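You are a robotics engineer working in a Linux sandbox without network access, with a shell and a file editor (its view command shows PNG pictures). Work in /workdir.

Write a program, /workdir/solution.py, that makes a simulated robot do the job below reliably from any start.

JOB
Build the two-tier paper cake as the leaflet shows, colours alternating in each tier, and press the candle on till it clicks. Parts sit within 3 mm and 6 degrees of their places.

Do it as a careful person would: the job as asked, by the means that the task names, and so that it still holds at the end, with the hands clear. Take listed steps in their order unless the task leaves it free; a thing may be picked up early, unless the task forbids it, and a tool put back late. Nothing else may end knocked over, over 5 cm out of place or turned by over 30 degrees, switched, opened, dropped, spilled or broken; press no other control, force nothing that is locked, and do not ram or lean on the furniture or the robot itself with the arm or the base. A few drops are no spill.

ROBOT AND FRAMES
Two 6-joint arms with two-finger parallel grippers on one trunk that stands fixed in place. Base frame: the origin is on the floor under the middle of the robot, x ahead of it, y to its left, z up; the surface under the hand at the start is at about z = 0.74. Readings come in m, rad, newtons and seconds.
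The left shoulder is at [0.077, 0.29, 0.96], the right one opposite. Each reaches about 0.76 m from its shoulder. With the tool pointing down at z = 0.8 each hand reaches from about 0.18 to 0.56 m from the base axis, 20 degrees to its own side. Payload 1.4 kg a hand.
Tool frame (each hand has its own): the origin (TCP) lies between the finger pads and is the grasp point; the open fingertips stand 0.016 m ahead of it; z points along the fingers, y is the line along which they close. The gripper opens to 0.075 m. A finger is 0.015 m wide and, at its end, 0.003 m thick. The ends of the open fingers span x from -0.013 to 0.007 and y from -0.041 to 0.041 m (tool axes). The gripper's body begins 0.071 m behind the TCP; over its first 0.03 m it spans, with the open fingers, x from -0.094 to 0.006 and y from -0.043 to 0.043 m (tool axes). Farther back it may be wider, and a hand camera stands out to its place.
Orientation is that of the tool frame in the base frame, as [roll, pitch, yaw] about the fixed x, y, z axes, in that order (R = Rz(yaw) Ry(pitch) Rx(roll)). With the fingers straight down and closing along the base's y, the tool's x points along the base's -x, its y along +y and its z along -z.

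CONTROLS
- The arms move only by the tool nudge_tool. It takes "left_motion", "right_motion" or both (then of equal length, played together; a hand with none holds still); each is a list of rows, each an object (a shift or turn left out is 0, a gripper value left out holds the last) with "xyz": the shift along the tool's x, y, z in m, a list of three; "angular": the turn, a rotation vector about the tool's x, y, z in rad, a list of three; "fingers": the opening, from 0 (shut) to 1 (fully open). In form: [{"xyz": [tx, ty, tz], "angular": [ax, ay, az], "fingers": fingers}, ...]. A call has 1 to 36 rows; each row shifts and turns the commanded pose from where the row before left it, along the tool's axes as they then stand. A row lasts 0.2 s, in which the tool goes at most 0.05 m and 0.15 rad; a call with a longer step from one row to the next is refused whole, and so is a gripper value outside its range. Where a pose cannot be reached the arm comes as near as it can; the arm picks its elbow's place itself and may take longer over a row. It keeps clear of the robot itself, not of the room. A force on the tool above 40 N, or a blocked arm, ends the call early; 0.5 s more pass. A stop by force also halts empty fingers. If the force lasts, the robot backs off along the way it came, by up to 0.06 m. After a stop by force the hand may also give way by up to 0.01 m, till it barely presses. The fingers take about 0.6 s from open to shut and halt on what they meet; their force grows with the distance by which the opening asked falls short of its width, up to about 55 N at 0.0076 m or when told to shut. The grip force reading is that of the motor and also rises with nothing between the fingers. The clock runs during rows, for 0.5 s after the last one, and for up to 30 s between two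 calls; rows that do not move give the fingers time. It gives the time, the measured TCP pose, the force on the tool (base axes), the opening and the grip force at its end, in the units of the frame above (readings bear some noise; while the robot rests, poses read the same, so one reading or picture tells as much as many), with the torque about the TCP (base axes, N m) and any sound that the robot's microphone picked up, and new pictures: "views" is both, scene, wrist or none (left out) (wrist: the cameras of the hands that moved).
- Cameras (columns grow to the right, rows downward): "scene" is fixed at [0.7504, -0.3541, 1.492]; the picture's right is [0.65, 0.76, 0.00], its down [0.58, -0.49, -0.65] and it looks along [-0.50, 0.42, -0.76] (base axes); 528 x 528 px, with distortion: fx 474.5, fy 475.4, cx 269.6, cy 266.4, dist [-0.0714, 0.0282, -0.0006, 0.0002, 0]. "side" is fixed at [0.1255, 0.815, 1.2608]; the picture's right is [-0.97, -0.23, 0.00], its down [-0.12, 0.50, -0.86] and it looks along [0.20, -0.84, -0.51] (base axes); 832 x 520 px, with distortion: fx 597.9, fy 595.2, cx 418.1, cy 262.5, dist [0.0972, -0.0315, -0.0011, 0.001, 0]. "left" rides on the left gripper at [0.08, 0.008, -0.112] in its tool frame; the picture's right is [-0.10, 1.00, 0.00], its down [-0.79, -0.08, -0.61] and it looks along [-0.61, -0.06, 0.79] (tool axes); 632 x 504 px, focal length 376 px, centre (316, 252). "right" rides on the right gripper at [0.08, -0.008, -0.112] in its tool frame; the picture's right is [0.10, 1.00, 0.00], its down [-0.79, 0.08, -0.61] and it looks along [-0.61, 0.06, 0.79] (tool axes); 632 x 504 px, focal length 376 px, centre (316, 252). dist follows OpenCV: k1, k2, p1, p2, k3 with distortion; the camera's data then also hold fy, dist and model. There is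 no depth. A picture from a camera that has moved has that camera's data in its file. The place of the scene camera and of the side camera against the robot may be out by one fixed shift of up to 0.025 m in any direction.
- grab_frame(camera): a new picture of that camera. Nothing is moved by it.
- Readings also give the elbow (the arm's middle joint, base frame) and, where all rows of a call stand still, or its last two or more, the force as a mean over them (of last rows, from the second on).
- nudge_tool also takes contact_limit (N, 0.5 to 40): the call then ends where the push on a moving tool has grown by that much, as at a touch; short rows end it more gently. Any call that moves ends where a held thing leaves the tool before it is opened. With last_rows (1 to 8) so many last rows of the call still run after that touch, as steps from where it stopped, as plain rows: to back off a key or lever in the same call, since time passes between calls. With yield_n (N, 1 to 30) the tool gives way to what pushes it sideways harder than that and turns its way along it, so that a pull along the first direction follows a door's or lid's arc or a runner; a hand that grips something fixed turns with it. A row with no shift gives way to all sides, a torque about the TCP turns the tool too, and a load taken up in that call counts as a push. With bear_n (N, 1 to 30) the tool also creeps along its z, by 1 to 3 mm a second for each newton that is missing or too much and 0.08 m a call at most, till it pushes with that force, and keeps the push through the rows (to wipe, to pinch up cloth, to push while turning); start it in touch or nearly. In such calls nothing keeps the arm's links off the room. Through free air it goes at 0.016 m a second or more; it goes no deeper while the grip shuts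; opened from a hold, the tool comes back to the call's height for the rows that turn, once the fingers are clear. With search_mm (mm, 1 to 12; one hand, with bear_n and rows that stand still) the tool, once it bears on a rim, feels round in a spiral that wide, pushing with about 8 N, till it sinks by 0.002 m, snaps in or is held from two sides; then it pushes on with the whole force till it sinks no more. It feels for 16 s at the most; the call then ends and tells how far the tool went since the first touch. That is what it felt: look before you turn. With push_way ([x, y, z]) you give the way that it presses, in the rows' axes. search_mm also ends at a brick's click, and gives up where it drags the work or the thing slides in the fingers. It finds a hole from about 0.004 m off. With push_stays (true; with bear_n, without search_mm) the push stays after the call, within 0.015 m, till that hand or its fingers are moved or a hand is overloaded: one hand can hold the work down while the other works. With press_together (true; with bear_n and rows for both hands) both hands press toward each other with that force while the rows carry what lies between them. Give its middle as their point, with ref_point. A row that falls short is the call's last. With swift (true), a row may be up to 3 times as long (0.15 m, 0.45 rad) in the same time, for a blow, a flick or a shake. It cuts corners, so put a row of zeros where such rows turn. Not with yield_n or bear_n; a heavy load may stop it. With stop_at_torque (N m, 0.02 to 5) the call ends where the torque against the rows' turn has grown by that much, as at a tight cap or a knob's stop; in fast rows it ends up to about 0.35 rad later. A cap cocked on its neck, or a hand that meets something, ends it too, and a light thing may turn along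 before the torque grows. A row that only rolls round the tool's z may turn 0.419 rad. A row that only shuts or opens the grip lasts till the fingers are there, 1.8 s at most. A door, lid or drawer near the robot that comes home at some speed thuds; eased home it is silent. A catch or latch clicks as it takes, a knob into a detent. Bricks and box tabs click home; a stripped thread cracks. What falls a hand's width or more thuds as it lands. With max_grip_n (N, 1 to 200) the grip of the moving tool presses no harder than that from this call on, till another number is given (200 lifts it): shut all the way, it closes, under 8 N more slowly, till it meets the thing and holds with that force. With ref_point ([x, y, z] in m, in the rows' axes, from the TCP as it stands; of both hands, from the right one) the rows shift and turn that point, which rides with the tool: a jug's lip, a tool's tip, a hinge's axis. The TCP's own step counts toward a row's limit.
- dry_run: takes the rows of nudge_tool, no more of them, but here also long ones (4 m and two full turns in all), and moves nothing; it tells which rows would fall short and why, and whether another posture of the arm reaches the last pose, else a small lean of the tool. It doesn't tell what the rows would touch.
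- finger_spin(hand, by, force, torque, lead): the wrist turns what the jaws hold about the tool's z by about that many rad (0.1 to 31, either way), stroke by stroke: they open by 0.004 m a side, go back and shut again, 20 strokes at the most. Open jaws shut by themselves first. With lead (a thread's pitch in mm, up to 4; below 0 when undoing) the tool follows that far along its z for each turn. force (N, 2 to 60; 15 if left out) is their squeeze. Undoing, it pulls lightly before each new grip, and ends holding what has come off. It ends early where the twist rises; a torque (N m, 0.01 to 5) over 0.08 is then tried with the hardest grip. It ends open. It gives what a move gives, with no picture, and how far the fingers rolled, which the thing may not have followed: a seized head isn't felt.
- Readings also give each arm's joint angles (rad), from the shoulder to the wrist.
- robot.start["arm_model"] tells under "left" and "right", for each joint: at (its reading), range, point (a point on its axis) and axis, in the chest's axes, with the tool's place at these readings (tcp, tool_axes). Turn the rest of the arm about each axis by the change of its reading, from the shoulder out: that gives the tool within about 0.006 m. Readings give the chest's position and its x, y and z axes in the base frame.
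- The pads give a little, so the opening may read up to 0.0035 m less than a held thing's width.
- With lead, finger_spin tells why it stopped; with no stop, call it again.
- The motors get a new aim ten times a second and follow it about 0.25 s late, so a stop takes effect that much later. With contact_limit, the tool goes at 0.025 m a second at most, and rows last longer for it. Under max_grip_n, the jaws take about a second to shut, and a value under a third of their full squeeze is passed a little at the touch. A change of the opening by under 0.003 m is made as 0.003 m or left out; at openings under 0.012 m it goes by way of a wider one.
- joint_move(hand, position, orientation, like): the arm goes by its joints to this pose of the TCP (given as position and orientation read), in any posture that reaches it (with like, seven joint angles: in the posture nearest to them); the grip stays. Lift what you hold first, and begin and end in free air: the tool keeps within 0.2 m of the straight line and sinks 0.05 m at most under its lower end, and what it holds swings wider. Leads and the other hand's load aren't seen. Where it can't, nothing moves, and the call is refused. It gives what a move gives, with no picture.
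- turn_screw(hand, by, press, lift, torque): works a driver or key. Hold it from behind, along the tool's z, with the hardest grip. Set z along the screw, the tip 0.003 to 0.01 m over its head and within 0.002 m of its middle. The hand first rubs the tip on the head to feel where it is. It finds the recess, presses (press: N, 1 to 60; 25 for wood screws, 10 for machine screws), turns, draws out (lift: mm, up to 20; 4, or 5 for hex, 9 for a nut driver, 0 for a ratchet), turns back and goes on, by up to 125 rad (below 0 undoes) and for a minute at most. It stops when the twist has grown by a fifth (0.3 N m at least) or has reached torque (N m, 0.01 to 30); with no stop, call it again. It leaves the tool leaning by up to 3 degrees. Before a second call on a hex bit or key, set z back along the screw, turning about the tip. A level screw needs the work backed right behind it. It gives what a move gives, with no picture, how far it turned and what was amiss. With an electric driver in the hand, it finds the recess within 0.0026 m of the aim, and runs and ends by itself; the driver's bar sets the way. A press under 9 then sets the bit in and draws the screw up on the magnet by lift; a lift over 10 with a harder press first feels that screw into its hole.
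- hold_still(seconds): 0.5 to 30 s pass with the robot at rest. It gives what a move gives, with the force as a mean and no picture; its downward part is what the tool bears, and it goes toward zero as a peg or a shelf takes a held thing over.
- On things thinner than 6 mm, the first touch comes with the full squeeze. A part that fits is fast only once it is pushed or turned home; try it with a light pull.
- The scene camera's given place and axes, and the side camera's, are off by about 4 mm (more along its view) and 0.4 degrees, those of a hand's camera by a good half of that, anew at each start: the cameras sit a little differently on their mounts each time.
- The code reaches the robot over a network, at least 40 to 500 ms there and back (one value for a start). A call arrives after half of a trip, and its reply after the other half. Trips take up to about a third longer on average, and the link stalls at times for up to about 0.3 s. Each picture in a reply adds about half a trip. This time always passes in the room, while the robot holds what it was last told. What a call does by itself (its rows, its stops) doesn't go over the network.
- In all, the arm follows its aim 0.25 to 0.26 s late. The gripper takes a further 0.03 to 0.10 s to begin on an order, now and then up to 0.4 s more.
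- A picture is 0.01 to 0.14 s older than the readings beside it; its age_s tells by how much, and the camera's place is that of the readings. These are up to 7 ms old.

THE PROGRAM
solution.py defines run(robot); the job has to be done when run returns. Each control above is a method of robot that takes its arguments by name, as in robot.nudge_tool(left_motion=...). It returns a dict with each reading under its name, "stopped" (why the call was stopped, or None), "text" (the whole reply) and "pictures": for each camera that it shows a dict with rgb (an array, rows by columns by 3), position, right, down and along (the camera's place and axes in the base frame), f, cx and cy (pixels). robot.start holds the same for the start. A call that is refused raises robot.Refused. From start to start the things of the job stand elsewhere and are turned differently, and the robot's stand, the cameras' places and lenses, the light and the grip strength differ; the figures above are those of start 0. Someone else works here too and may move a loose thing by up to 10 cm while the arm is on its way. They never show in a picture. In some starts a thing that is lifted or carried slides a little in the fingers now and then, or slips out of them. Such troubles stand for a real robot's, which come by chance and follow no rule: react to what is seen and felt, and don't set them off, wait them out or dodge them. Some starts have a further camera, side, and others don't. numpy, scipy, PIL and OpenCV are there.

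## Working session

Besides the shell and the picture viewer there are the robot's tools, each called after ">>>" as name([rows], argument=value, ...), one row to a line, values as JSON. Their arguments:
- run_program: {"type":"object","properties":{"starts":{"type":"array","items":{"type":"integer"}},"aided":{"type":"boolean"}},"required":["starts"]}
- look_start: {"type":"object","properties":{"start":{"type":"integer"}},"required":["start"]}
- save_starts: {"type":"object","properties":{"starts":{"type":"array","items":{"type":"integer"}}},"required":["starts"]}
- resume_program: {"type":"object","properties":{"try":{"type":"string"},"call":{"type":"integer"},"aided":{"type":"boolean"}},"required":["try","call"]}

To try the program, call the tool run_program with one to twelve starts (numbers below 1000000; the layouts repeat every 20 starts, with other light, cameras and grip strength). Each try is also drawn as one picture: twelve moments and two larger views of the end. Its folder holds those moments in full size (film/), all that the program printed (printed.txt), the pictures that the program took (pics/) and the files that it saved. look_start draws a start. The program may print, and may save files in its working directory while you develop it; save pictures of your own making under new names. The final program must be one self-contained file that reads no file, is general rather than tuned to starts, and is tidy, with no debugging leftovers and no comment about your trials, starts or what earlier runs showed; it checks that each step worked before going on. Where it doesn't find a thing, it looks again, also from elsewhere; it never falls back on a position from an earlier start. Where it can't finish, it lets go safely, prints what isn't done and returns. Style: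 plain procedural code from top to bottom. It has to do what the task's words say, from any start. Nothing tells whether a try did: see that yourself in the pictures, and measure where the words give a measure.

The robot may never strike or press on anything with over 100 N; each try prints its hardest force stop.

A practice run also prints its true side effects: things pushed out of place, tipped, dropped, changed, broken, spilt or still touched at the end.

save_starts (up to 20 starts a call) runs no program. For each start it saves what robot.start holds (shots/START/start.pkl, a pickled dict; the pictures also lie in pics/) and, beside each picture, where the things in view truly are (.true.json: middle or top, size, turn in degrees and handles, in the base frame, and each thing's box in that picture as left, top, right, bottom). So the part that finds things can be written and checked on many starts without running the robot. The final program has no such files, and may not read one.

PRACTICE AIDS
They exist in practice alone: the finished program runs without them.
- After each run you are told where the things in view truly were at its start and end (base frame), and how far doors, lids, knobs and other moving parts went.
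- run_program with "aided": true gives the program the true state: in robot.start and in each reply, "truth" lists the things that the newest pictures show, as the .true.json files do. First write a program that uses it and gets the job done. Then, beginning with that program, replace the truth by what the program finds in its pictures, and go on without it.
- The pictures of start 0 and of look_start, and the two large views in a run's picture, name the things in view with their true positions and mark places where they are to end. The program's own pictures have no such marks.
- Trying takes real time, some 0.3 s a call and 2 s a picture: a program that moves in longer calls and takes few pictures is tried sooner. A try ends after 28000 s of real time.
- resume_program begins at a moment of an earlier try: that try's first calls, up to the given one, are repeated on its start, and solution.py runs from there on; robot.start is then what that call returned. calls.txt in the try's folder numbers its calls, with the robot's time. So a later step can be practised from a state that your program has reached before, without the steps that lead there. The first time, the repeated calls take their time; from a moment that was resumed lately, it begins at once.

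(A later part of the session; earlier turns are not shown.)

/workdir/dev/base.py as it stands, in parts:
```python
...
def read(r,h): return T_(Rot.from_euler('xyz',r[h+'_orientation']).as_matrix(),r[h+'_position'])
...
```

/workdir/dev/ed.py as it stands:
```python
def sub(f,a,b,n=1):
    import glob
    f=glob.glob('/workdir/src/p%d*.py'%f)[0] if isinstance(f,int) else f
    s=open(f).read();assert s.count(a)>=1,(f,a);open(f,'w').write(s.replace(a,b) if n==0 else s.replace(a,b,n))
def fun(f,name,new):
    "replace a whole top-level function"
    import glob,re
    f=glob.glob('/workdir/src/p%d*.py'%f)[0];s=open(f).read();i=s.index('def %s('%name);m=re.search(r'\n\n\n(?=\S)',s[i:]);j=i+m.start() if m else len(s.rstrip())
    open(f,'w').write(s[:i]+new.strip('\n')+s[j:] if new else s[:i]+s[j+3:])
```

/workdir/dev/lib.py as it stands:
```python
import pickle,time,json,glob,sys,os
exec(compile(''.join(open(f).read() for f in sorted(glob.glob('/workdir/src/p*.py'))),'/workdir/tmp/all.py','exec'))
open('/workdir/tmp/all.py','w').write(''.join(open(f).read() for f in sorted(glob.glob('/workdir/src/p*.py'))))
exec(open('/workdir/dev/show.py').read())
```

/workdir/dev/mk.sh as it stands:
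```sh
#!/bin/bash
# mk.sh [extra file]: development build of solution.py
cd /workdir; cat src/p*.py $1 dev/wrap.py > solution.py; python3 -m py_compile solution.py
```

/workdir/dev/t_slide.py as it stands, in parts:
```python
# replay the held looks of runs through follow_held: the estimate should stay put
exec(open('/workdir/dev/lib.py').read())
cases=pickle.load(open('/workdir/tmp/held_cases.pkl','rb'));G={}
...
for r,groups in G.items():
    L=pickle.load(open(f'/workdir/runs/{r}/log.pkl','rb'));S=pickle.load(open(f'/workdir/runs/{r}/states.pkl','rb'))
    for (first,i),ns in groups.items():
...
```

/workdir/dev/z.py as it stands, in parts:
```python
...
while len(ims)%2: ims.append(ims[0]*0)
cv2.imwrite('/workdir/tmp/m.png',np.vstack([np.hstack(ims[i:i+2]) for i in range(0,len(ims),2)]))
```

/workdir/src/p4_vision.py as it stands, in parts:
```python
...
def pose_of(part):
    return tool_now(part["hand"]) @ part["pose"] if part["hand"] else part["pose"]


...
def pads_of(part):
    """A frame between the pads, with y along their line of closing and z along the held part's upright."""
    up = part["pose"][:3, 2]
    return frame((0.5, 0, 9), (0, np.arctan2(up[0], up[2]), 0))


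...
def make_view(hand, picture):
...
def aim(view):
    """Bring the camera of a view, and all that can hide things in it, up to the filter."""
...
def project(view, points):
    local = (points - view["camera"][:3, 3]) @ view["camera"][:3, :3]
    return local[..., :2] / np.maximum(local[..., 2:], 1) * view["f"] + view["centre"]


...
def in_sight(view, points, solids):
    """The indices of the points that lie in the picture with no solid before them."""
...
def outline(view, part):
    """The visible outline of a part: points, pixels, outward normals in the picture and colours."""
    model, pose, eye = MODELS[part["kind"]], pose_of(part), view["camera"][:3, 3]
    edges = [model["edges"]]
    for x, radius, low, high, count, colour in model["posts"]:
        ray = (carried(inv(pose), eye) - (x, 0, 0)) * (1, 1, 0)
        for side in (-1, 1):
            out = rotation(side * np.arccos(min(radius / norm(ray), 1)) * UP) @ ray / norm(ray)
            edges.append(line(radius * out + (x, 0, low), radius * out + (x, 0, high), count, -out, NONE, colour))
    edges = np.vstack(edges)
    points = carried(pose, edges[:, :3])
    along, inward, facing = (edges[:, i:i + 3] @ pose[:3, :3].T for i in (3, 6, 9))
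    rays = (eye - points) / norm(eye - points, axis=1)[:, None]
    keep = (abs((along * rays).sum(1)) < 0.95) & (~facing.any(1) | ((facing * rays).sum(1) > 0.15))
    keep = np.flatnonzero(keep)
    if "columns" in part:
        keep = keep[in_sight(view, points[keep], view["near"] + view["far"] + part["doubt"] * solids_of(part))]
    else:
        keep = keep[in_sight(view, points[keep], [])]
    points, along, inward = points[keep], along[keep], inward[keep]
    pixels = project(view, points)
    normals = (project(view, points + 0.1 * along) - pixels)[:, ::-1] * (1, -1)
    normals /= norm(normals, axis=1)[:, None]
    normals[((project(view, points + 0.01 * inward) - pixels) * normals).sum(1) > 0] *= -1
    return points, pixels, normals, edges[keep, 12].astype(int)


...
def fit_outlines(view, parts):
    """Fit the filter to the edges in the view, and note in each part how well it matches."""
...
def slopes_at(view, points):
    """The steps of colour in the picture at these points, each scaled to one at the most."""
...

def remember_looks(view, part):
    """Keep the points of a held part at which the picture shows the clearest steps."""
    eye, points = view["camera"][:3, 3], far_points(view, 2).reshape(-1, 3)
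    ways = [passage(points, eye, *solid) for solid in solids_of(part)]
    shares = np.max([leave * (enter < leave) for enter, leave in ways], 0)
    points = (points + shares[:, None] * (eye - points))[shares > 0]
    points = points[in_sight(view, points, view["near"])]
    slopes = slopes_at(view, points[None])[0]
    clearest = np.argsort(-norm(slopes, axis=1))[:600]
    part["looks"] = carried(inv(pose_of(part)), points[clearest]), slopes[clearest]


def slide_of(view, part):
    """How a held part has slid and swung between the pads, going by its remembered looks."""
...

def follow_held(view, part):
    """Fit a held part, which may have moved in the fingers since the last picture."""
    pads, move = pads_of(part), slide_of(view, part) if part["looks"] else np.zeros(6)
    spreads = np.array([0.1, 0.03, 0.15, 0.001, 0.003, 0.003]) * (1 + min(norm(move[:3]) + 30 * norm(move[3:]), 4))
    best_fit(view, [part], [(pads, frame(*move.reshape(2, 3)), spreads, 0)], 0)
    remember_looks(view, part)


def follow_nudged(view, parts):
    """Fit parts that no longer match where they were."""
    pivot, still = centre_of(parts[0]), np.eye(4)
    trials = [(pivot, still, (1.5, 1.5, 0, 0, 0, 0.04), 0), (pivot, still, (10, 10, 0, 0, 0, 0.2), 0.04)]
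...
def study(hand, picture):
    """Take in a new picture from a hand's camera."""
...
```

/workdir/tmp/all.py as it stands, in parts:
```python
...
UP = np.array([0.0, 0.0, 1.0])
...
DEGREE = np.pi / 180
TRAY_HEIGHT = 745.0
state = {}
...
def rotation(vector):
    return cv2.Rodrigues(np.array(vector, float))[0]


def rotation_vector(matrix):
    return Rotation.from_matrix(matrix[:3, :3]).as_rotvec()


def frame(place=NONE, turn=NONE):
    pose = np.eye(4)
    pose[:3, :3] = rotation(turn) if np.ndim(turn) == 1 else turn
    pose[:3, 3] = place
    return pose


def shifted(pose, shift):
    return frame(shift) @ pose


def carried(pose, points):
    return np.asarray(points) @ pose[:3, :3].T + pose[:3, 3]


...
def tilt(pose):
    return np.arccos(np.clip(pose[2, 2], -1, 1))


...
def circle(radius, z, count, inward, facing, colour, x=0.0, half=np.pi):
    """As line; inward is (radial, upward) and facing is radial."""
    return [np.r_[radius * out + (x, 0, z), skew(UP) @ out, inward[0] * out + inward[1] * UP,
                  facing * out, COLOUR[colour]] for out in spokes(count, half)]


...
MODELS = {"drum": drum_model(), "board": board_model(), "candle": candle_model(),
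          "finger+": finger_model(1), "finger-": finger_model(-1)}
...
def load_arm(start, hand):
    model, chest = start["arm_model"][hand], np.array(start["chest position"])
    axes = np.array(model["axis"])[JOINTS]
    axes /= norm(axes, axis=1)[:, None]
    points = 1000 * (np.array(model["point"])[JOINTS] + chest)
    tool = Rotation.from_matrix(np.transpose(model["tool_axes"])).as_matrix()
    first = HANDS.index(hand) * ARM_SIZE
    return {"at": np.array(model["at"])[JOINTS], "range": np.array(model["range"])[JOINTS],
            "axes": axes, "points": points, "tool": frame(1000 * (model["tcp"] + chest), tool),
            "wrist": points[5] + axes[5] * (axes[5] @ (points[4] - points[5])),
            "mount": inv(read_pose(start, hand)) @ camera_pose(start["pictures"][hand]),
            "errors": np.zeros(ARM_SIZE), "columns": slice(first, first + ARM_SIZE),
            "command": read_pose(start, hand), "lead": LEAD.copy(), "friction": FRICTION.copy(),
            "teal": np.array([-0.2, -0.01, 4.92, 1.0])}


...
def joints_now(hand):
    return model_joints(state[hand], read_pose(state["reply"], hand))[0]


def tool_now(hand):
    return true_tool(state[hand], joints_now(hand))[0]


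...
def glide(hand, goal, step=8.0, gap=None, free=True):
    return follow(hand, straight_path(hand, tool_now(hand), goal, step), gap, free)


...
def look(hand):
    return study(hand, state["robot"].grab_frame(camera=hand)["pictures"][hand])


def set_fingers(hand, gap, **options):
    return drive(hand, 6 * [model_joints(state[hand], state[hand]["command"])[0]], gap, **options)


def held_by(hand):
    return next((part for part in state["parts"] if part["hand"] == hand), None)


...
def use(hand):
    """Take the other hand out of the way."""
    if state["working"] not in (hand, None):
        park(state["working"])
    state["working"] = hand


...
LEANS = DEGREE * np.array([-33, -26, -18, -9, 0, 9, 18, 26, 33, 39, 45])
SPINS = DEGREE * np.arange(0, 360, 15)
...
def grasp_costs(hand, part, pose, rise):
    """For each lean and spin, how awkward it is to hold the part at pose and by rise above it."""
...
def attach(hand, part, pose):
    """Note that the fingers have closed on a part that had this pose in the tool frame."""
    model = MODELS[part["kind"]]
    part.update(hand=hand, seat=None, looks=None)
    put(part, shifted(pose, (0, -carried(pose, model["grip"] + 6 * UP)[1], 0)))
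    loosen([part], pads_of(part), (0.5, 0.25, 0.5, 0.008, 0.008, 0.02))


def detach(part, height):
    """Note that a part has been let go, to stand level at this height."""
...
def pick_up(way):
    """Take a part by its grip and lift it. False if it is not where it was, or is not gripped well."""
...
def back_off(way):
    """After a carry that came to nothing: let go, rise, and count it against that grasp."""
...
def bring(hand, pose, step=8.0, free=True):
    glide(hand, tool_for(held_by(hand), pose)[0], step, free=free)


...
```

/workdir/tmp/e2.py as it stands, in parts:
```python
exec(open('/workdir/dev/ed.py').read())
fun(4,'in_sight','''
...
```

```bash
cd /workdir && cat > dev/t_slide2.py <<'EOF'
# run:nref:n ... show remembered points and the score map
exec(open('/workdir/dev/lib.py').read())
rows=[]
for a in sys.argv[1:]:
    r,n0,n1=a.split(':');L=pickle.load(open(f'/workdir/runs/{r}/log.pkl','rb'));S=pickle.load(open(f'/workdir/runs/{r}/states.pkl','rb'));keep=None;ims=[]
    for n in (int(n0),int(n1)):
        state.clear();state.update(pickle.loads(S[n]));hand=L[n][1]['camera'];pic=L[n][2]['pictures'][hand];p=held_by(hand);rgb=cv2.imdecode(pic['rgb'],1)
        v=make_view(hand,{**pic,'rgb':rgb})
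        if keep is None: remember_looks(v,p);keep=p['pose'],p['looks']
        p['pose'],p['looks']=keep
        px=project(v,carried(pose_of(p),MODELS[p['kind']]['edges'][:,:3]));c=(px.max(0)+px.min(0))/2;h=(px.max(0)-px.min(0)).max()/2+8;k=220/h
        M=np.array([[k,0,220-k*c[0]],[0,k,220-k*c[1]]]);im=cv2.warpAffine(np.ascontiguousarray(rgb[:,:,::-1]),M,(440,440),flags=cv2.INTER_CUBIC);im=(255*(im/255.)**.7).astype(np.uint8)
        pts=carried(pose_of(p),p['looks'][0]);sc=(slopes_at(v,pts[None])[0]*p['looks'][1]).sum(1)
        if n==int(n0): ims.append(im.copy())
        else:
            ims.append(im.copy())
            for u,s in zip(project(v,pts),sc): cv2.circle(im,tuple(int(x) for x in np.rint((M@[*u,1])*16)),20,(0,255,0) if s>.4 else (0,0,255),-1,cv2.LINE_AA,4)
            m=slide_of(v,p);cv2.putText(im,'%s %.2f'%(a[4:],sc.mean()),(5,15),0,.5,(255,255,0),1);cv2.putText(im,str(np.r_[m[:3],m[3:]/DEGREE].round(1)),(5,35),0,.5,(255,255,0),1);ims.append(im)
    rows.append(np.hstack(ims))
cv2.imwrite('/workdir/tmp/m.png',np.vstack(rows))
EOF
sed -i 's/part\["doubt"\] \* solids_of(part)/int(part["doubt"]) * solids_of(part)/' src/p4_vision.py; for r in 105 106 107; do grep "look.*held" runs/018_start$r/trace.txt | awk '{printf "%s ",$1}'; echo; done
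```

```text
57 59 63 72 88 90 93 100 124 126 129 131 144 146 149 151 168 170 173 176 195 197 200 206 222 224 227 230 248 250 254 260 280 282 290 298 307 309 328 330 333 340 353 355 358 361 376 378 381 385 405 407 412 416 430 432 435 437 456 458 461 463 479 481 489 497 506 512 
51 53 57 61 74 76 79 84 103 105 108 115 117 126 141 143 146 152 172 174 177 180 193 195 198 200 216 218 222 225 239 241 247 251 269 271 279 286 290 292 310 312 315 318 338 340 343 349 365 367 371 380 401 403 406 410 425 427 432 437 454 456 462 471 499 501 506 508 514 
44 46 49 58 75 77 81 84 98 100 103 108 122 124 129 134 149 151 155 157 173 175 178 182 199 201 205 211 225 227 230 235 262 264 266 268 270 288 290 293 302 319 321 325 329 350 352 355 357 372 374 379 386 412 414 417 421 434 436 442 448 466 468 474 476 481 
```

```bash
cd /workdir && OMP_NUM_THREADS=1 python3 dev/t_slide2.py 018_start105:254:260 018_start106:222:225 018_start106:432:437 018_start107:379:386
```

```text
(no output)
```

View /workdir/tmp/m.png

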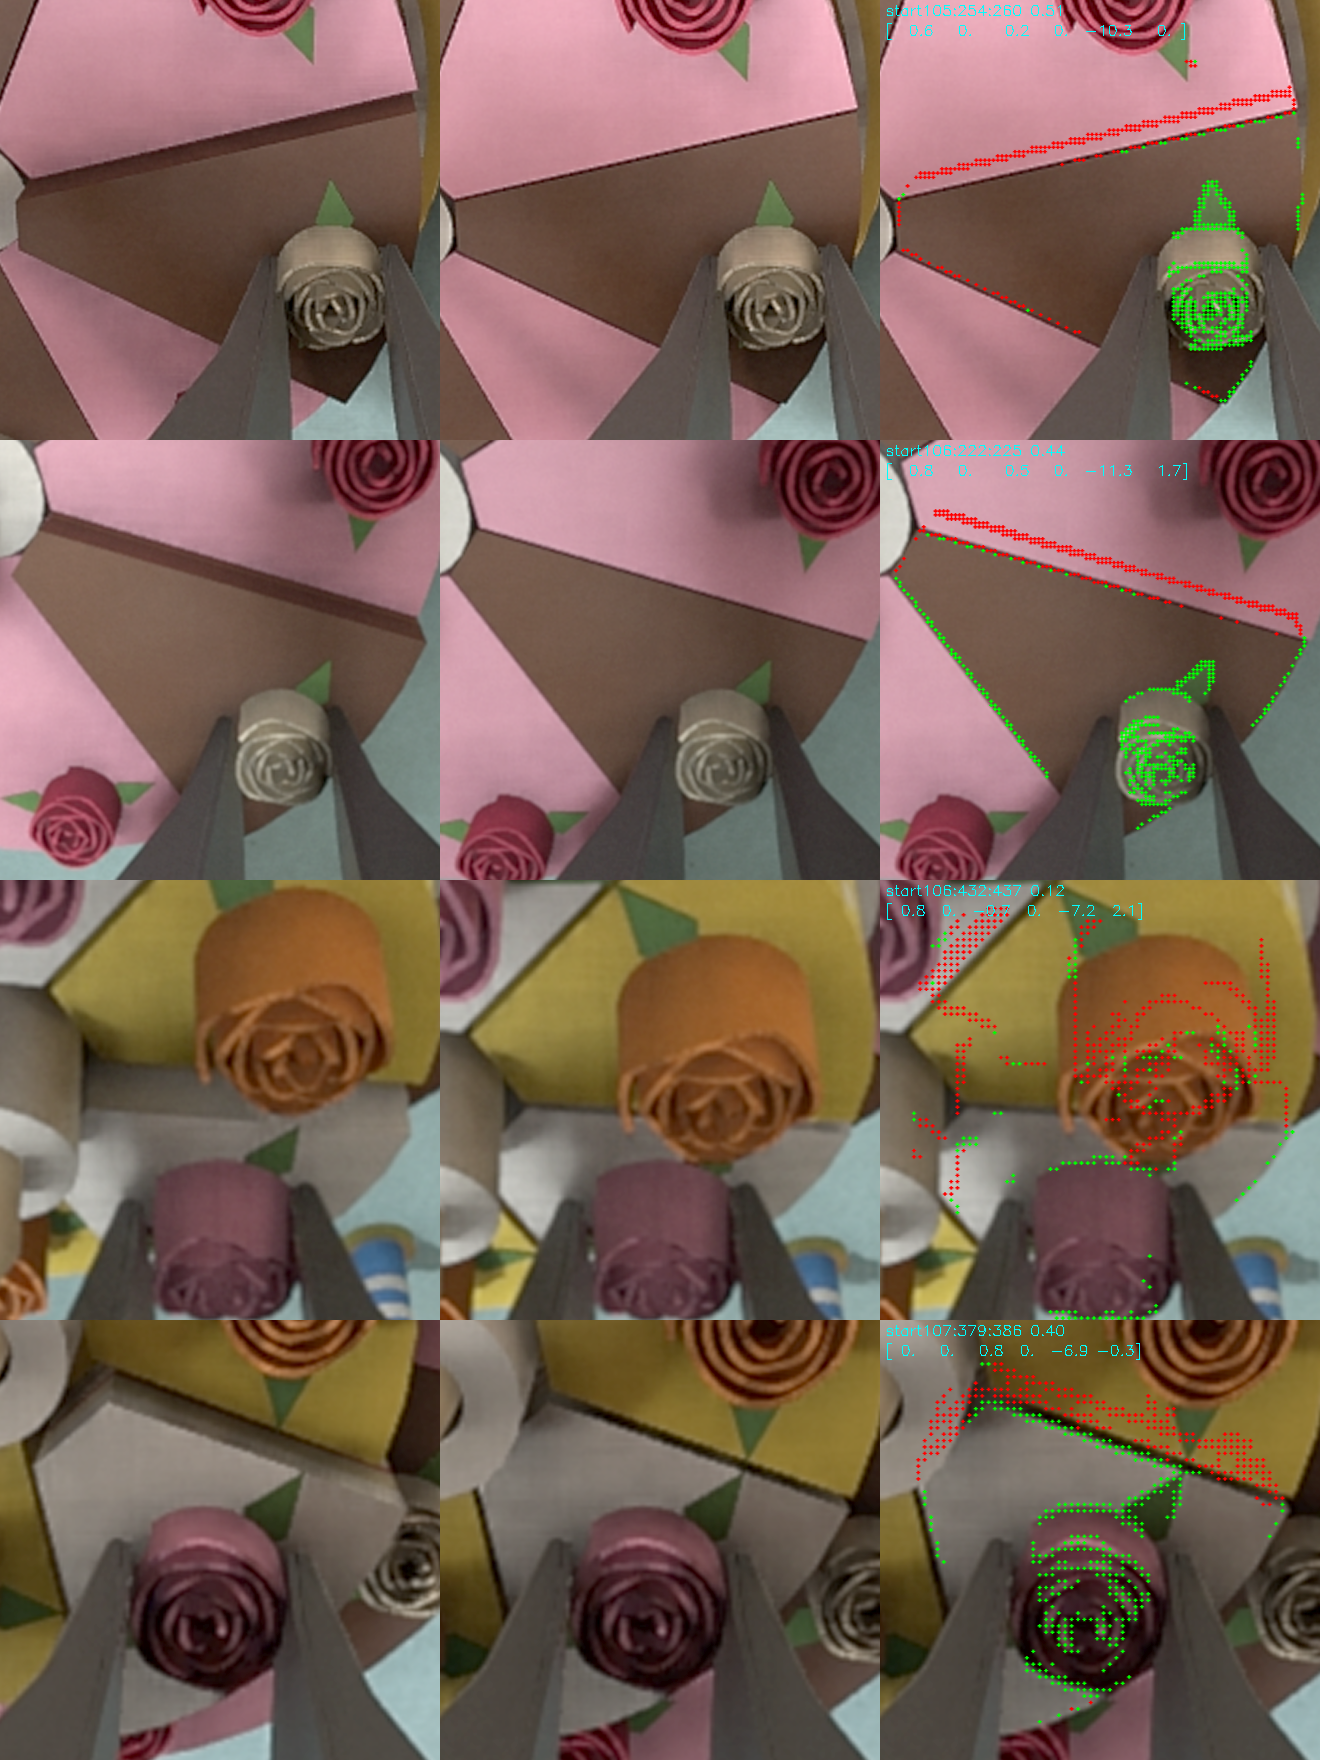

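```bash
cd /workdir && cat > tmp/e3.py <<'EOF'
exec(open('/workdir/dev/ed.py').read())
sub(4,'''    points = points[in_sight(view, points, view["near"])]
    slopes = slopes_at''','''    points = points[clear_of_others(view, points)]
    slopes = slopes_at''')
sub(4,'''def remember_looks(view, part):''','''def clear_of_others(view, points):
    return in_sight(view, points, view["near"] + [(pose, planes + (0, 0, 0, 1.2)) for pose, planes in view["far"]])


def remember_looks(view, part):''')
fun(4,'follow_held','''
def follow_held(view, part):
    """Fit a part that has just been gripped. From then on, see whether it moves in the fingers."""
    if part["looks"] is None:
        fit_outlines(view, [part])
        remember_looks(view, part)
    else:
        pads = pads_of(part)
        part["pose"] = pads @ frame(*slide_of(view, part).reshape(2, 3)) @ inv(pads) @ part["pose"]
        aim(view)
''')
EOF
python3 tmp/e3.py; grep -n "PLAN" runs/018_start105/trace.txt | head -2; cat > dev/x3.py <<'EOF'
def run(robot):
    state.update(pickle.loads(pickle.load(open('/workdir/runs/018_start105/states.pkl','rb'))['plan%d'%N0]));state['robot']=robot;state['reply']=robot.start
    rng=np.random.default_rng(1);REC=[]
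    for i,spin in ((1,0),(5,90),(2,135),(6,180),(10,45),(13,90),(11,180),(14,0),(9,0),(16,0)):
        part=state['parts'][i];model=MODELS[part['kind']];hand='left' if i<9 else 'right';use(hand)
        c=grasp_costs(hand,part,part['pose'],50)+2*(1-np.cos(SPINS-spin*DEGREE));r,k=np.unravel_index(c.argmin(),c.shape)
        way={'hand':hand,'part':part,'spin':SPINS[k],'lean':LEANS[r],'source':part['pose']}
        if not pick_up(way): back_off(way);continue
        looks,base=part['looks'],part['pose'];pads=pads_of(part)
        bring(hand,shifted(way['source'],-UP),3,False);detach(part,TRAY_HEIGHT)
        for sink,swing in ((3,0),(6,5),(2,12),(2,-12),(4,-20)) if i not in(9,16) else ((4,0),(10,5),(14,-8),(2,12)):
            set_fingers(hand,model['width']+14);look(hand)
            held=pads@frame((0,0,-sink),(0,swing*DEGREE,0))@inv(pads)@base
            glide(hand,part['pose']@inv(held),4);look(hand);rest=part['pose'];pose=inv(tool_now(hand))@rest
            set_fingers(hand,0,max_grip_n=10);attach(hand,part,pose);look(hand);true=part['pose']
            t=tool_now(hand);up=shifted(t,70*UP);glide(hand,up,10)
            glide(hand,frame(up[:3,3],rotation(-np.sign(joints_now(hand)[5])*-1.2*UP)@up[:3,:3]),10);look(hand)
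            REC.append((robot.n,i,looks,base,true))
            glide(hand,up,10);glide(hand,t,5,None,False);detach(part,TRAY_HEIGHT)
        set_fingers(hand,model['width']+14);glide(hand,shifted(tool_now(hand),70*UP))
    pickle.dump(REC,open('rec.pkl','wb'))
EOF
```

```text
48:  45   95.7 PLAN left pink#1 seat 270 lean 0 spin 45 cost 0.02 cpu 2.3
92:  76  151.7 PLAN left pink#4 seat 180 lean 0 spin 180 cost 0.02 cpu 1.5
```

```bash
cd /workdir && python3 -c "
import pickle;S=pickle.load(open('runs/018_start105/states.pkl','rb'));print([k for k in S if isinstance(k,str)][:3])"; sed -n 42,47p runs/018_start105/calls.txt | cut -c1-120; sed -i 's/%N0/%45/' dev/x3.py; bash dev/mk.sh dev/x3.py
```

```text
['plan44', 'plan75', 'plan110']
42 91.0 s grab_frame
43 95.7 s nudge_tool
44 95.8 s grab_frame
45 99.2 s dry_run
46 99.4 s dry_run
47 104.3 s nudge_tool
```

```bash
cd /workdir && sed -i 's/%45/%44/' dev/x3.py; bash dev/mk.sh dev/x3.py
```

```text
(no output)
```

>>> resume_program(try="018_start105", call=44, aided=true)

```text
start 105: the program ran to its end; ended at 798 s after 329 calls; force stops 0; side effects: none; picture: runs/019_start105/film.png
truly, at the start (base frame, m): gold cake drum middle [0.384, 0.175, 0.804], turned -17.0 degrees; large pink cake wedge middle [0.298, 0.342, 0.772], turned 2.0 degrees; large brown cake wedge middle [0.298, 0.422, 0.772], turned -178.0 degrees; large pink cake wedge middle [0.393, 0.426, 0.772], turned 2.0 degrees; large brown cake wedge middle [0.292, 0.502, 0.772], turned 2.0 degrees; large pink cake wedge middle [0.393, 0.506, 0.772], turned -178.0 degrees; large brown cake wedge middle [0.399, 0.346, 0.772], turned -178.0 degrees; large pink cake wedge middle [0.494, 0.35, 0.772], turned 2.0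 degrees; large brown cake wedge middle [0.494, 0.43, 0.772], turned -178.0 degrees; small tier board middle [0.5, -0.133, 0.778], turned -11.0 degrees; small yellow cake wedge middle [0.309, 0.002, 0.768], turned 11.0 degrees; small white cake wedge middle [0.312, -0.078, 0.768], turned -5.0 degrees; small yellow cake wedge middle [0.379, 0.005, 0.768], turned -9.0 degrees; small white cake wedge middle [0.315, -0.158, 0.768], turned 8.0 degrees; small yellow cake wedge middle [0.385, -0.156, 0.768], turned 14.0 degrees; small white cake wedge middle [0.382, -0.075, 0.768], turned -2.0 degrees
truly, at the end (base frame, m): gold cake drum middle [0.384, 0.175, 0.804], turned -17.0 degrees; large pink cake wedge middle [0.288, 0.343, 0.772], turned 3.0 degrees; large brown cake wedge middle [0.289, 0.41, 0.772], turned -174.0 degrees; large pink cake wedge middle [0.37, 0.411, 0.772], turned 1.0 degrees; large brown cake wedge middle [0.292, 0.502, 0.772], turned 2.0 degrees; large pink cake wedge middle [0.393, 0.506, 0.772], turned -178.0 degrees; large brown cake wedge middle [0.385, 0.348, 0.772], turned -177.0 degrees; large pink cake wedge middle [0.494, 0.35, 0.772], turned 2.0 degrees; large brown cake wedge middle [0.494, 0.43, 0.772], turned -178.0 degrees; small tier board middle [0.5, -0.133, 0.778], turned -11.0 degrees; small yellow cake wedge middle [0.309, 0.002, 0.768], turned 11.0 degrees; small white cake wedge middle [0.312, -0.078, 0.768], turned -5.0 degrees; small yellow cake wedge middle [0.366, -0.011, 0.768], turned -28.0 degrees; small white cake wedge middle [0.315, -0.158, 0.768], turned 8.0 degrees; small yellow cake wedge middle [0.385, -0.156, 0.768], turned 14.0 degrees; small white cake wedge middle [0.382, -0.075, 0.768], turned -2.0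 degrees
p, free)
  File "solution.py", line 984, in follow
    done = drive(hand, aims + 2 * aims[-1:] + [last + arm["lead"]], gap)
  File "solution.py", line 972, in drive
    raise RuntimeError(f"the {held['kind']} part slipped out of the fingers")
RuntimeError: the yellow part slipped out of the fingers

calls 329 cpu 38
```

```bash
cd /workdir && cat > dev/t_slide3.py <<'EOF'
exec(open('/workdir/dev/lib.py').read())
def load(L,S,n):
    state.clear();state.update(pickle.loads(S[n]));hand=L[n][1]['camera'];pic=L[n][2]['pictures'][hand]
    return hand,{**pic,'rgb':cv2.imdecode(pic['rgb'],1)}
for r in sys.argv[1:]:
    L=pickle.load(open(f'/workdir/runs/{r}/log.pkl','rb'));S=pickle.load(open(f'/workdir/runs/{r}/states.pkl','rb'));ref={}
    for n in sorted(k for k in S if isinstance(k,int)):
        hand,pic=load(L,S,n);p=held_by(hand)
        if not p: continue
        i=[q is p for q in state['parts']].index(True)
        if i not in ref: study(hand,pic);ref[i]=p['pose'],p['looks'];continue
        if p['looks'] is None: continue
        true=p['pose'];p['pose'],p['looks']=ref[i];pads=pads_of(p);want=inv(pads)@true@inv(p['pose'])@pads
        v=make_view(hand,pic);m=slide_of(v,p);follow_held(v,p);e=inv(true)@p['pose'];foot=MODELS[p['kind']]['middle']*(1,1,0)
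        print(n,p['kind'],'true',np.r_[want[:3,3],rotation_vector(want)/DEGREE].round(1),'found',np.r_[m[:3],m[3:]/DEGREE].round(1),'foot err',(carried(e,foot)-foot).round(1),'%.1f'%(tilt(e)/DEGREE))
EOF
OMP_NUM_THREADS=1 python3 dev/t_slide3.py 019_start105;  grep '!!' runs/019_start105/trace.txt | cut -c1-200
```

```text
20 pink true [-0.2 -0.  -3.1 -0.3 -0.3 -0.5] found [-0.2  0.  -3.1  0.   0.  -0.7] foot err [-0.3  0.3  0.1] 0.4
31 pink true [ 0.7 -0.  -6.2  0.3  4.7 -0.1] found [ 0.2  0.  -5.4  0.   5.2 -0.3] foot err [-0.9 -0.1  0.9] 0.5
42 pink true [-2.1 -0.1 -3.5  0.1 12.   0.6] found [-2.   0.  -4.1  0.  13.4  0.3] foot err [-1.1  0.1 -0. ] 1.5
53 pink true [ -0.2  -0.   -2.1   0.  -11.7  -0.3] found [-0.2  0.  -1.7  0.  -8.9 -1. ] foot err [-2.3  0.2  1.5] 2.8
64 pink true [  0.7  -0.   -5.6  -0.1 -19.6   0.1] found [  0.6   0.   -4.5   0.  -15.8  -0.7] foot err [-2.9  0.3  2.6] 3.8
89 brown true [-0.8 -0.  -5.6  0.1  0.   0. ] found [ 0.   0.  -7.   0.   0.7  0. ] foot err [ 0.1  0.3 -1.5] 0.7
100 brown true [ 1.5 -0.1 -8.6 -0.2  4.6  0.1] found [ 0.2  0.  -6.3  0.   3.4  0. ] foot err [-0.3 -0.5  2.3] 1.2
111 brown true [ 0.3 -0.2 -2.1  0.2 11.8  0. ] found [ 0.   0.  -1.8  0.  11.3 -0.3] foot err [-0.1  0.2  0.2] 0.5
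122 brown true [ -0.4  -0.1  -3.5  -0.1 -11.7  -0.5] found [  0.    0.   -4.3   0.  -11.7  -0.3] foot err [-0.2  0.1 -0.8] 0.2
133 brown true [ -0.9  -0.   -3.9   0.5 -19.9   0. ] found [  0.    0.   -5.1   0.  -18.6   0. ] foot err [ 0.4 -0.7 -1.6] 1.4
158 pink true [-0.3  0.  -2.4 -0.4 -0.  -0.2] found [ 0.   0.  -3.   0.   0.7  0. ] foot err [-0.1 -0.5 -0.6] 0.8
169 pink true [ 0.8 -0.  -7.6  0.3  5.2  0.1] found [ 0.   0.  -6.   0.   4.1  0. ] foot err [0.2 0.1 1.6] 1.1
180 pink true [-1.4 -0.1 -3.7  0.3 11.9  0.1] found [-0.2  0.  -5.9  0.  12.4  0.3] foot err [-0.5  1.1 -2. ] 0.5
191 pink true [ -1.   -0.   -1.4  -0.2 -11.9  -0.1] found [  0.    0.   -3.1   0.  -10.7   0. ] foot err [ 0.1 -0.5 -2. ] 1.3
202 pink true [  0.6   0.   -3.1   0.1 -19.8  -0.1] found [  0.    0.   -1.9   0.  -18.2  -0.7] foot err [ 0.9 -1.   1. ] 1.6
226 brown true [-2.5  0.  -4.  -0.2  0.3 -0.4] found [ 0.   0.  -8.5  0.   2.1  0. ] foot err [-1.  -0.4 -5.1] 1.8
237 brown true [-0.3  0.1 -7.   0.1  5.   0.7] found [ 0.   0.  -7.6  0.   5.2  1. ] foot err [-0.2  0.  -0.6] 0.2
248 brown true [ 0.4  0.  -4.2  0.5 11.8  2. ] found [ 0.   0.  -3.3  0.  11.3  2.4] foot err [0.3 0.3 0.9] 0.7
259 brown true [  0.9  -0.   -3.3   0.  -11.9   0.1] found [  0.    0.   -1.4   0.  -11.7   0. ] foot err [0.7 0.  1.9] 0.2
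270 brown true [ -1.   -0.   -5.    0.  -20.2   0.1] found [  0.    0.   -5.7   0.  -18.9   0.3] foot err [ 0.5 -0.1 -1.5] 1.3
298 yellow true [ 2.2 -0.   0.4  0.2 -0.6 -0.6] found [-0.2  0.  -0.3  0.  -0.3  0. ] foot err [-1.8 -2.  -0.7] 0.4
309 yellow true [-0.1 -0.1 -7.7 -0.2  5.   0.2] found [-0.6  0.  -7.5  0.   4.5  0. ] foot err [-0.2  0.1  0.1] 0.6
320 yellow true [-1.2 -0.  -4.  -0.  12.   0. ] found [-1.   0.  -5.   0.  12.4  0. ] foot err [ 0.1  0.2 -0.9] 0.4
   2   95.8 !! nudge_tool None ['the right forearm leant on something, up to 14 N']
   4  100.5 !! nudge_tool None ['the right forearm leant on something, up to 14 N']
   6  103.6 !! nudge_tool None ['the right forearm leant on something, up to 14 N']
   8  106.0 !! nudge_tool None ['the right forearm leant on something, up to 14 N']
  10  109.3 !! nudge_tool None ['the right forearm leant on something, up to 14 N']
  11  112.0 !! nudge_tool None ['the right forearm leant on something, up to 15 N']
  12  114.7 !! nudge_tool None ['the right forearm leant on something, up to 14 N']
  14  116.6 !! nudge_tool None ['the right forearm leant on something, up to 14 N']
  16  118.6 !! nudge_tool None ['the right forearm leant on something, up to 14 N']
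  18  121.7 !! nudge_tool None ['the right forearm leant on something, up to 14 N']
  19  125.1 !! nudge_tool None ['the right forearm leant on something, up to 14 N']
  21  129.6 !! nudge_tool None ['the right forearm leant on something, up to 14 N']
  22  134.7 !! nudge_tool None ['the right forearm leant on something, up to 14 N']
  23  138.7 !! nudge_tool None ['the right forearm leant on something, up to 14 N']
  25  140.8 !! nudge_tool None ['the right forearm leant on something, up to 14 N']
  27  143.0 !! nudge_tool None ['the right forearm leant on something, up to 14 N']
  29  146.3 !! nudge_tool None ['the right forearm leant on something, up to 14 N']
  30  149.8 !! nudge_tool None ['the right forearm leant on something, up to 14 N']
  32  154.3 !! nudge_tool None ['the right forearm leant on something, up to 14 N']
  33  159.4 !! nudge_tool None ['the right forearm leant on something, up to 14 N']
  34  163.5 !! nudge_tool None ['the right forearm leant on something, up to 14 N']
  36  165.6 !! nudge_tool None ['the right forearm leant on something, up to 15 N']
  38  167.8 !! nudge_tool None ['the right forearm leant on something, up to 14 N']
  40  170.9 !! nudge_tool None ['the right forearm leant on something, up to 14 N']
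  41  174.4 !! nudge_tool None ['the right forearm leant on something, up to 14 N']
  43  178.7 !! nudge_tool None ['the right forearm leant on something, up to 14 N']
  44  183.8 !! nudge_tool None ['the right forearm leant on something, up to 15 N']
  45  188.1 !! nudge_tool None ['the right forearm leant on something, up to 14 N']
  47  190.0 !! nudge_tool None ['the right forearm leant on something, up to 14 N']
  49  192.9 !! nudge_tool None ['the right forearm leant on something, up to 14 N']
  51  196.3 !! nudge_tool None ['the right forearm leant on something, up to 14 N']
  52  199.8 !! nudge_tool None ['the right forearm leant on something, up to 14 N']
  54  204.2 !! nudge_tool None ['the right forearm leant on something, up to 14 N']
  55  209.3 !! nudge_tool None ['the right forearm leant on something, up to 14 N']
  56  213.4 !! nudge_tool None ['the right forearm leant on something, up to 14 N']
  58  215.5 !! nudge_tool None ['the right forearm leant on something, up to 15 N']
  60  217.7 !! nudge_tool None ['the right forearm leant on something, up to 14 N']
  62  220.8 !! nudge_tool None ['the right forearm leant on something, up to 14 N']
  63  224.3 !! nudge_tool None ['the right forearm leant on something, up to 14 N']
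  65  228.6 !! nudge_tool None ['the right forearm leant on something, up to 14 N']
  66  233.7 !! nudge_tool None ['the right forearm leant on something, up to 14 N']
  67  237.7 !! nudge_tool None ['the right forearm leant on something, up to 14 N']
  68  239.8 !! nudge_tool None ['the right forearm leant on something, up to 14 N']
  70  243.0 !! nudge_tool None ['the right forearm leant on something, up to 15 N']
  72  248.9 !! nudge_tool None ['the right forearm leant on something, up to 14 N']
  74  251.9 !! nudge_tool None ['the right forearm leant on something, up to 14 N']
  76  254.5 !! nudge_tool None ['the right forearm leant on something, up to 14 N']
  77  256.4 !! nudge_tool None ['the right forearm leant on something, up to 14 N']
  79  259.3 !! nudge_tool None ['the right forearm leant on something, up to 14 N']
  80  262.0 !! nudge_tool None ['the right forearm leant on something, up to 15 N']
  81  264.9 !! nudge_tool None ['the right forearm leant on something, up to 14 N']
  83  266.9 !! nudge_tool None ['the right forearm leant on something, up to 14 N']
  85  268.9 !! nudge_tool None ['the right forearm leant on something, up to 14 N']
  87  272.1 !! nudge_tool None ['the right forearm leant on something, up to 14 N']
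  88  275.6 !! nudge_tool None ['the right forearm leant on something, up to 15 N']
  90  280.1 !! nudge_tool None ['the right forearm leant on something, up to 15 N']
  91  283.4 !! nudge_tool None ['the right forearm leant on something, up to 14 N']
  92  287.5 !! nudge_tool None ['the right forearm leant on something, up to 14 N']
  94  289.6 !! nudge_tool None ['the right forearm leant on something, up to 15 N']
  96  291.8 !! nudge_tool None ['the right forearm leant on something, up to 14 N']
  98  295.2 !! nudge_tool None ['the right forearm leant on something, up to 14 N']
  99  298.7 !! nudge_tool None ['the right forearm leant on something, up to 14 N']
 101  303.1 !! nudge_tool None ['the right forearm leant on something, up to 15 N']
 102  306.4 !! nudge_tool None ['the right forearm leant on something, up to 14 N']
 103  310.5 !! nudge_tool None ['the right forearm leant on something, up to 14 N']
 105  312.6 !! nudge_tool None ['the right forearm leant on something, up to 15 N']
 107  314.7 !! nudge_tool None ['the right forearm leant on something, up to 14 N']
 109  318.0 !! nudge_tool None ['the right forearm leant on something, up to 14 N']
 110  321.5 !! nudge_tool None ['the right forearm leant on something, up to 14 N']
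 112  325.8 !! nudge_tool None ['the right forearm leant on something, up to 14 N']
 113  329.1 !! nudge_tool None ['the right forearm leant on something, up to 14 N']
 114  333.2 !! nudge_tool None ['the right forearm leant on something, up to 14 N']
 116  335.3 !! nudge_tool None ['the right forearm leant on something, up to 15 N']
 118  338.2 !! nudge_tool None ['the right forearm leant on something, up to 14 N']
 120  341.6 !! nudge_tool None ['the right forearm leant on something, up to 14 N']
 121  345.1 !! nudge_tool None ['the right forearm leant on something, up to 15 N']
 123  349.6 !! nudge_tool None ['the right forearm leant on something, up to 15 N']
 124  353.2 !! nudge_tool None ['the right forearm leant on something, up to 14 N']
 125  357.3 !! nudge_tool None ['the right forearm leant on something, up to 14 N']
 127  359.4 !! nudge_tool None ['the right forearm leant on something, up to 15 N']
 129  361.5 !! nudge_tool None ['the right forearm leant on something, up to 15 N']
 131  364.8 !! nudge_tool None ['the right forearm leant on something, up to 14 N']
 132  368.3 !! nudge_tool None ['the right forearm leant on something, up to 15 N']
 134  372.6 !! nudge_tool None ['the right forearm leant on something, up to 15 N']
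 135  376.2 !! nudge_tool None ['the right forearm leant on something, up to 15 N']
 136  380.3 !! nudge_tool None ['the right forearm leant on something, up to 14 N']
 137  382.4 !! nudge_tool None ['the right forearm leant on something, up to 14 N']
 138  385.7 !! nudge_tool None ['the right forearm leant on something, up to 15 N']
 139  393.9 !! nudge_tool None ['the right forearm leant on something, up to 15 N']
 141  397.5 !! nudge_tool None ['the right forearm leant on something, up to 14 N']
 143  400.3 !! nudge_tool None ['the right forearm leant on something, up to 14 N']
 145  402.6 !! nudge_tool None ['the right forearm leant on something, up to 14 N']
 146  404.6 !! nudge_tool None ['the right forearm leant on something, up to 14 N']
 148  407.5 !! nudge_tool None ['the right forearm leant on something, up to 14 N']
 149  410.1 !! nudge_tool None ['the right forearm leant on something, up to 15 N']
 150  412.8 !! nudge_tool None ['the right forearm leant on something, up to 14 N']
 152  414.9 !! nudge_tool None ['the right forearm leant on something, up to 14 N']
 154  416.9 !! nudge_tool None ['the right forearm leant on something, up to 14 N']
 156  420.2 !! nudge_tool None ['the right forearm leant on something, up to 14 N']
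 157  423.6 !! nudge_tool None ['the right forearm leant on something, up to 15 N']
 159  428.3 !! nudge_tool None ['the right forearm leant on something, up to 15 N']
 160  431.4 !! nudge_tool None ['the right forearm leant on something, up to 14 N']
 161  435.5 !! nudge_tool None ['the right forearm leant on something, up to 14 N']
 163  437.4 !! nudge_tool None ['the right forearm leant on something, up to 15 N']
 165  439.5 !! nudge_tool None ['the right forearm leant on something, up to 14 N']
 167  442.7 !! nudge_tool None ['the right forearm leant on something, up to 14 N']
 168  446.2 !! nudge_tool None ['the right forearm leant on something, up to 14 N']
 170  450.7 !! nudge_tool None ['the right forearm leant on something, up to 15 N']
 171  453.9 !! nudge_tool None ['the right forearm leant on something, up to 14 N']
 172  458.0 !! nudge_tool None ['the right forearm leant on something, up to 14 N']
 174  460.1 !! nudge_tool None ['the right forearm leant on something, up to 15 N']
 176  462.3 !! nudge_tool None ['the right forearm leant on something, up to 14 N']
 178  465.8 !! nudge_tool None ['the right forearm leant on something, up to 14 N']
 179  469.3 !! nudge_tool None ['the right forearm leant on something, up to 14 N']
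 181  473.6 !! nudge_tool None ['the right forearm leant on something, up to 15 N']
 182  476.7 !! nudge_tool None ['the right forearm leant on something, up to 15 N']
 183  480.8 !! nudge_tool None ['the right forearm leant on something, up to 14 N']
 185  482.9 !! nudge_tool None ['the right forearm leant on something, up to 16 N']
 187  485.9 !! nudge_tool None ['the right forearm leant on something, up to 14 N']
 189  489.0 !! nudge_tool None ['the right forearm leant on something, up to 14 N']
 190  492.5 !! nudge_tool None ['the right forearm leant on something, up to 15 N']
 192  497.0 !! nudge_tool None ['the right forearm leant on something, up to 15 N']
 193  500.1 !! nudge_tool None ['the right forearm leant on something, up to 15 N']
 194  504.2 !! nudge_tool None ['the right forearm leant on something, up to 15 N']
 196  506.3 !! nudge_tool None ['the right forearm leant on something, up to 16 N']
 198  508.4 !! nudge_tool None ['the right forearm leant on something, up to 14 N']
 200  511.7 !! nudge_tool None ['the right forearm leant on something, up to 15 N']
 201  515.2 !! nudge_tool None ['the right forearm leant on something, up to 15 N']
 203  519.5 !! nudge_tool None ['the right forearm leant on something, up to 16 N']
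 204  522.8 !! nudge_tool None ['the right forearm leant on something, up to 15 N']
 205  526.8 !! nudge_tool None ['the right forearm leant on something, up to 14 N']
 206  528.9 !! nudge_tool None ['the right forearm leant on something, up to 15 N']
 208  532.0 !! nudge_tool None ['the right forearm leant on something, up to 15 N']
 210  539.0 !! nudge_tool None ['the right forearm leant on something, up to 15 N']
 212  542.0 !! nudge_tool None ['the right forearm leant on something, up to 15 N']
 214  544.4 !! nudge_tool None ['the right forearm leant on something, up to 15 N']
 216  547.9 !! nudge_tool None ['the right forearm leant on something, up to 15 N']
 217  550.6 !! nudge_tool None ['the right forearm leant on something, up to 15 N']
 218  553.3 !! nudge_tool None ['the right forearm leant on something, up to 15 N']
 220  555.4 !! nudge_tool None ['the right forearm leant on something, up to 15 N']
 222  557.3 !! nudge_tool None ['the right forearm leant on something, up to 15 N']
 224  560.5 !! nudge_tool None ['the right forearm leant on something, up to 15 N']
 225  564.0 !! nudge_tool None ['the right forearm leant on something, up to 15 N']
 227  568.4 !! nudge_tool None ['the right forearm leant on something, up to 15 N']
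 228  573.5 !! nudge_tool None ['the right forearm leant on something, up to 15 N']
 229  577.6 !! nudge_tool None ['the right forearm leant on something, up to 15 N']
 231  579.6 !! nudge_tool None ['the right forearm leant on something, up to 16 N']
 233  581.8 !! nudge_tool None ['the right forearm leant on something, up to 14 N']
 235  585.1 !! nudge_tool None ['the right forearm leant on something, up to 15 N']
 236  588.6 !! nudge_tool None ['the right forearm leant on something, up to 15 N']
 238  592.9 !! nudge_tool None ['the right forearm leant on something, up to 15 N']
 239  598.0 !! nudge_tool None ['the right forearm leant on something, up to 15 N']
 240  602.1 !! nudge_tool None ['the right forearm leant on something, up to 14 N']
 242  604.0 !! nudge_tool None ['the right forearm leant on something, up to 15 N']
 244  606.2 !! nudge_tool None ['the right forearm leant on something, up to 14 N']
 246  609.5 !! nudge_tool None ['the right forearm leant on something, up to 15 N']
 247  613.0 !! nudge_tool None ['the right forearm leant on something, up to 15 N']
 249  617.5 !! nudge_tool None ['the right forearm leant on something, up to 15 N']
 250  622.8 !! nudge_tool None ['the right forearm leant on something, up to 15 N']
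 251  627.1 !! nudge_tool None ['the right forearm leant on something, up to 14 N']
 253  629.3 !! nudge_tool None ['the right forearm leant on something, up to 15 N']
 255  632.2 !! nudge_tool None ['the right forearm leant on something, up to 15 N']
 257  635.4 !! nudge_tool None ['the right forearm leant on something, up to 15 N']
 258  638.9 !! nudge_tool None ['the right forearm leant on something, up to 15 N']
 260  643.2 !! nudge_tool None ['the right forearm leant on something, up to 15 N']
 261  648.5 !! nudge_tool None ['the right forearm leant on something, up to 15 N']
 262  652.6 !! nudge_tool None ['the right forearm leant on something, up to 14 N']
 264  654.6 !! nudge_tool None ['the right forearm leant on something, up to 15 N']
 266  656.8 !! nudge_tool None ['the right forearm leant on something, up to 15 N']
 268  660.1 !! nudge_tool None ['the right forearm leant on something, up to 15 N']
 269  663.6 !! nudge_tool None ['the right forearm leant on something, up to 15 N']
 271  667.9 !! nudge_tool None ['the right forearm leant on something, up to 15 N']
 272  673.0 !! nudge_tool None ['the right forearm leant on something, up to 15 N']
 273  677.1 !! nudge_tool None ['the right forearm leant on something, up to 15 N']
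 274  679.2 !! nudge_tool None ['the right forearm leant on something, up to 15 N']
 276  682.3 !! nudge_tool None ['the right forearm leant on something, up to 16 N']
 278  686.2 !! nudge_tool None ['the right forearm leant on something, up to 14 N']
```

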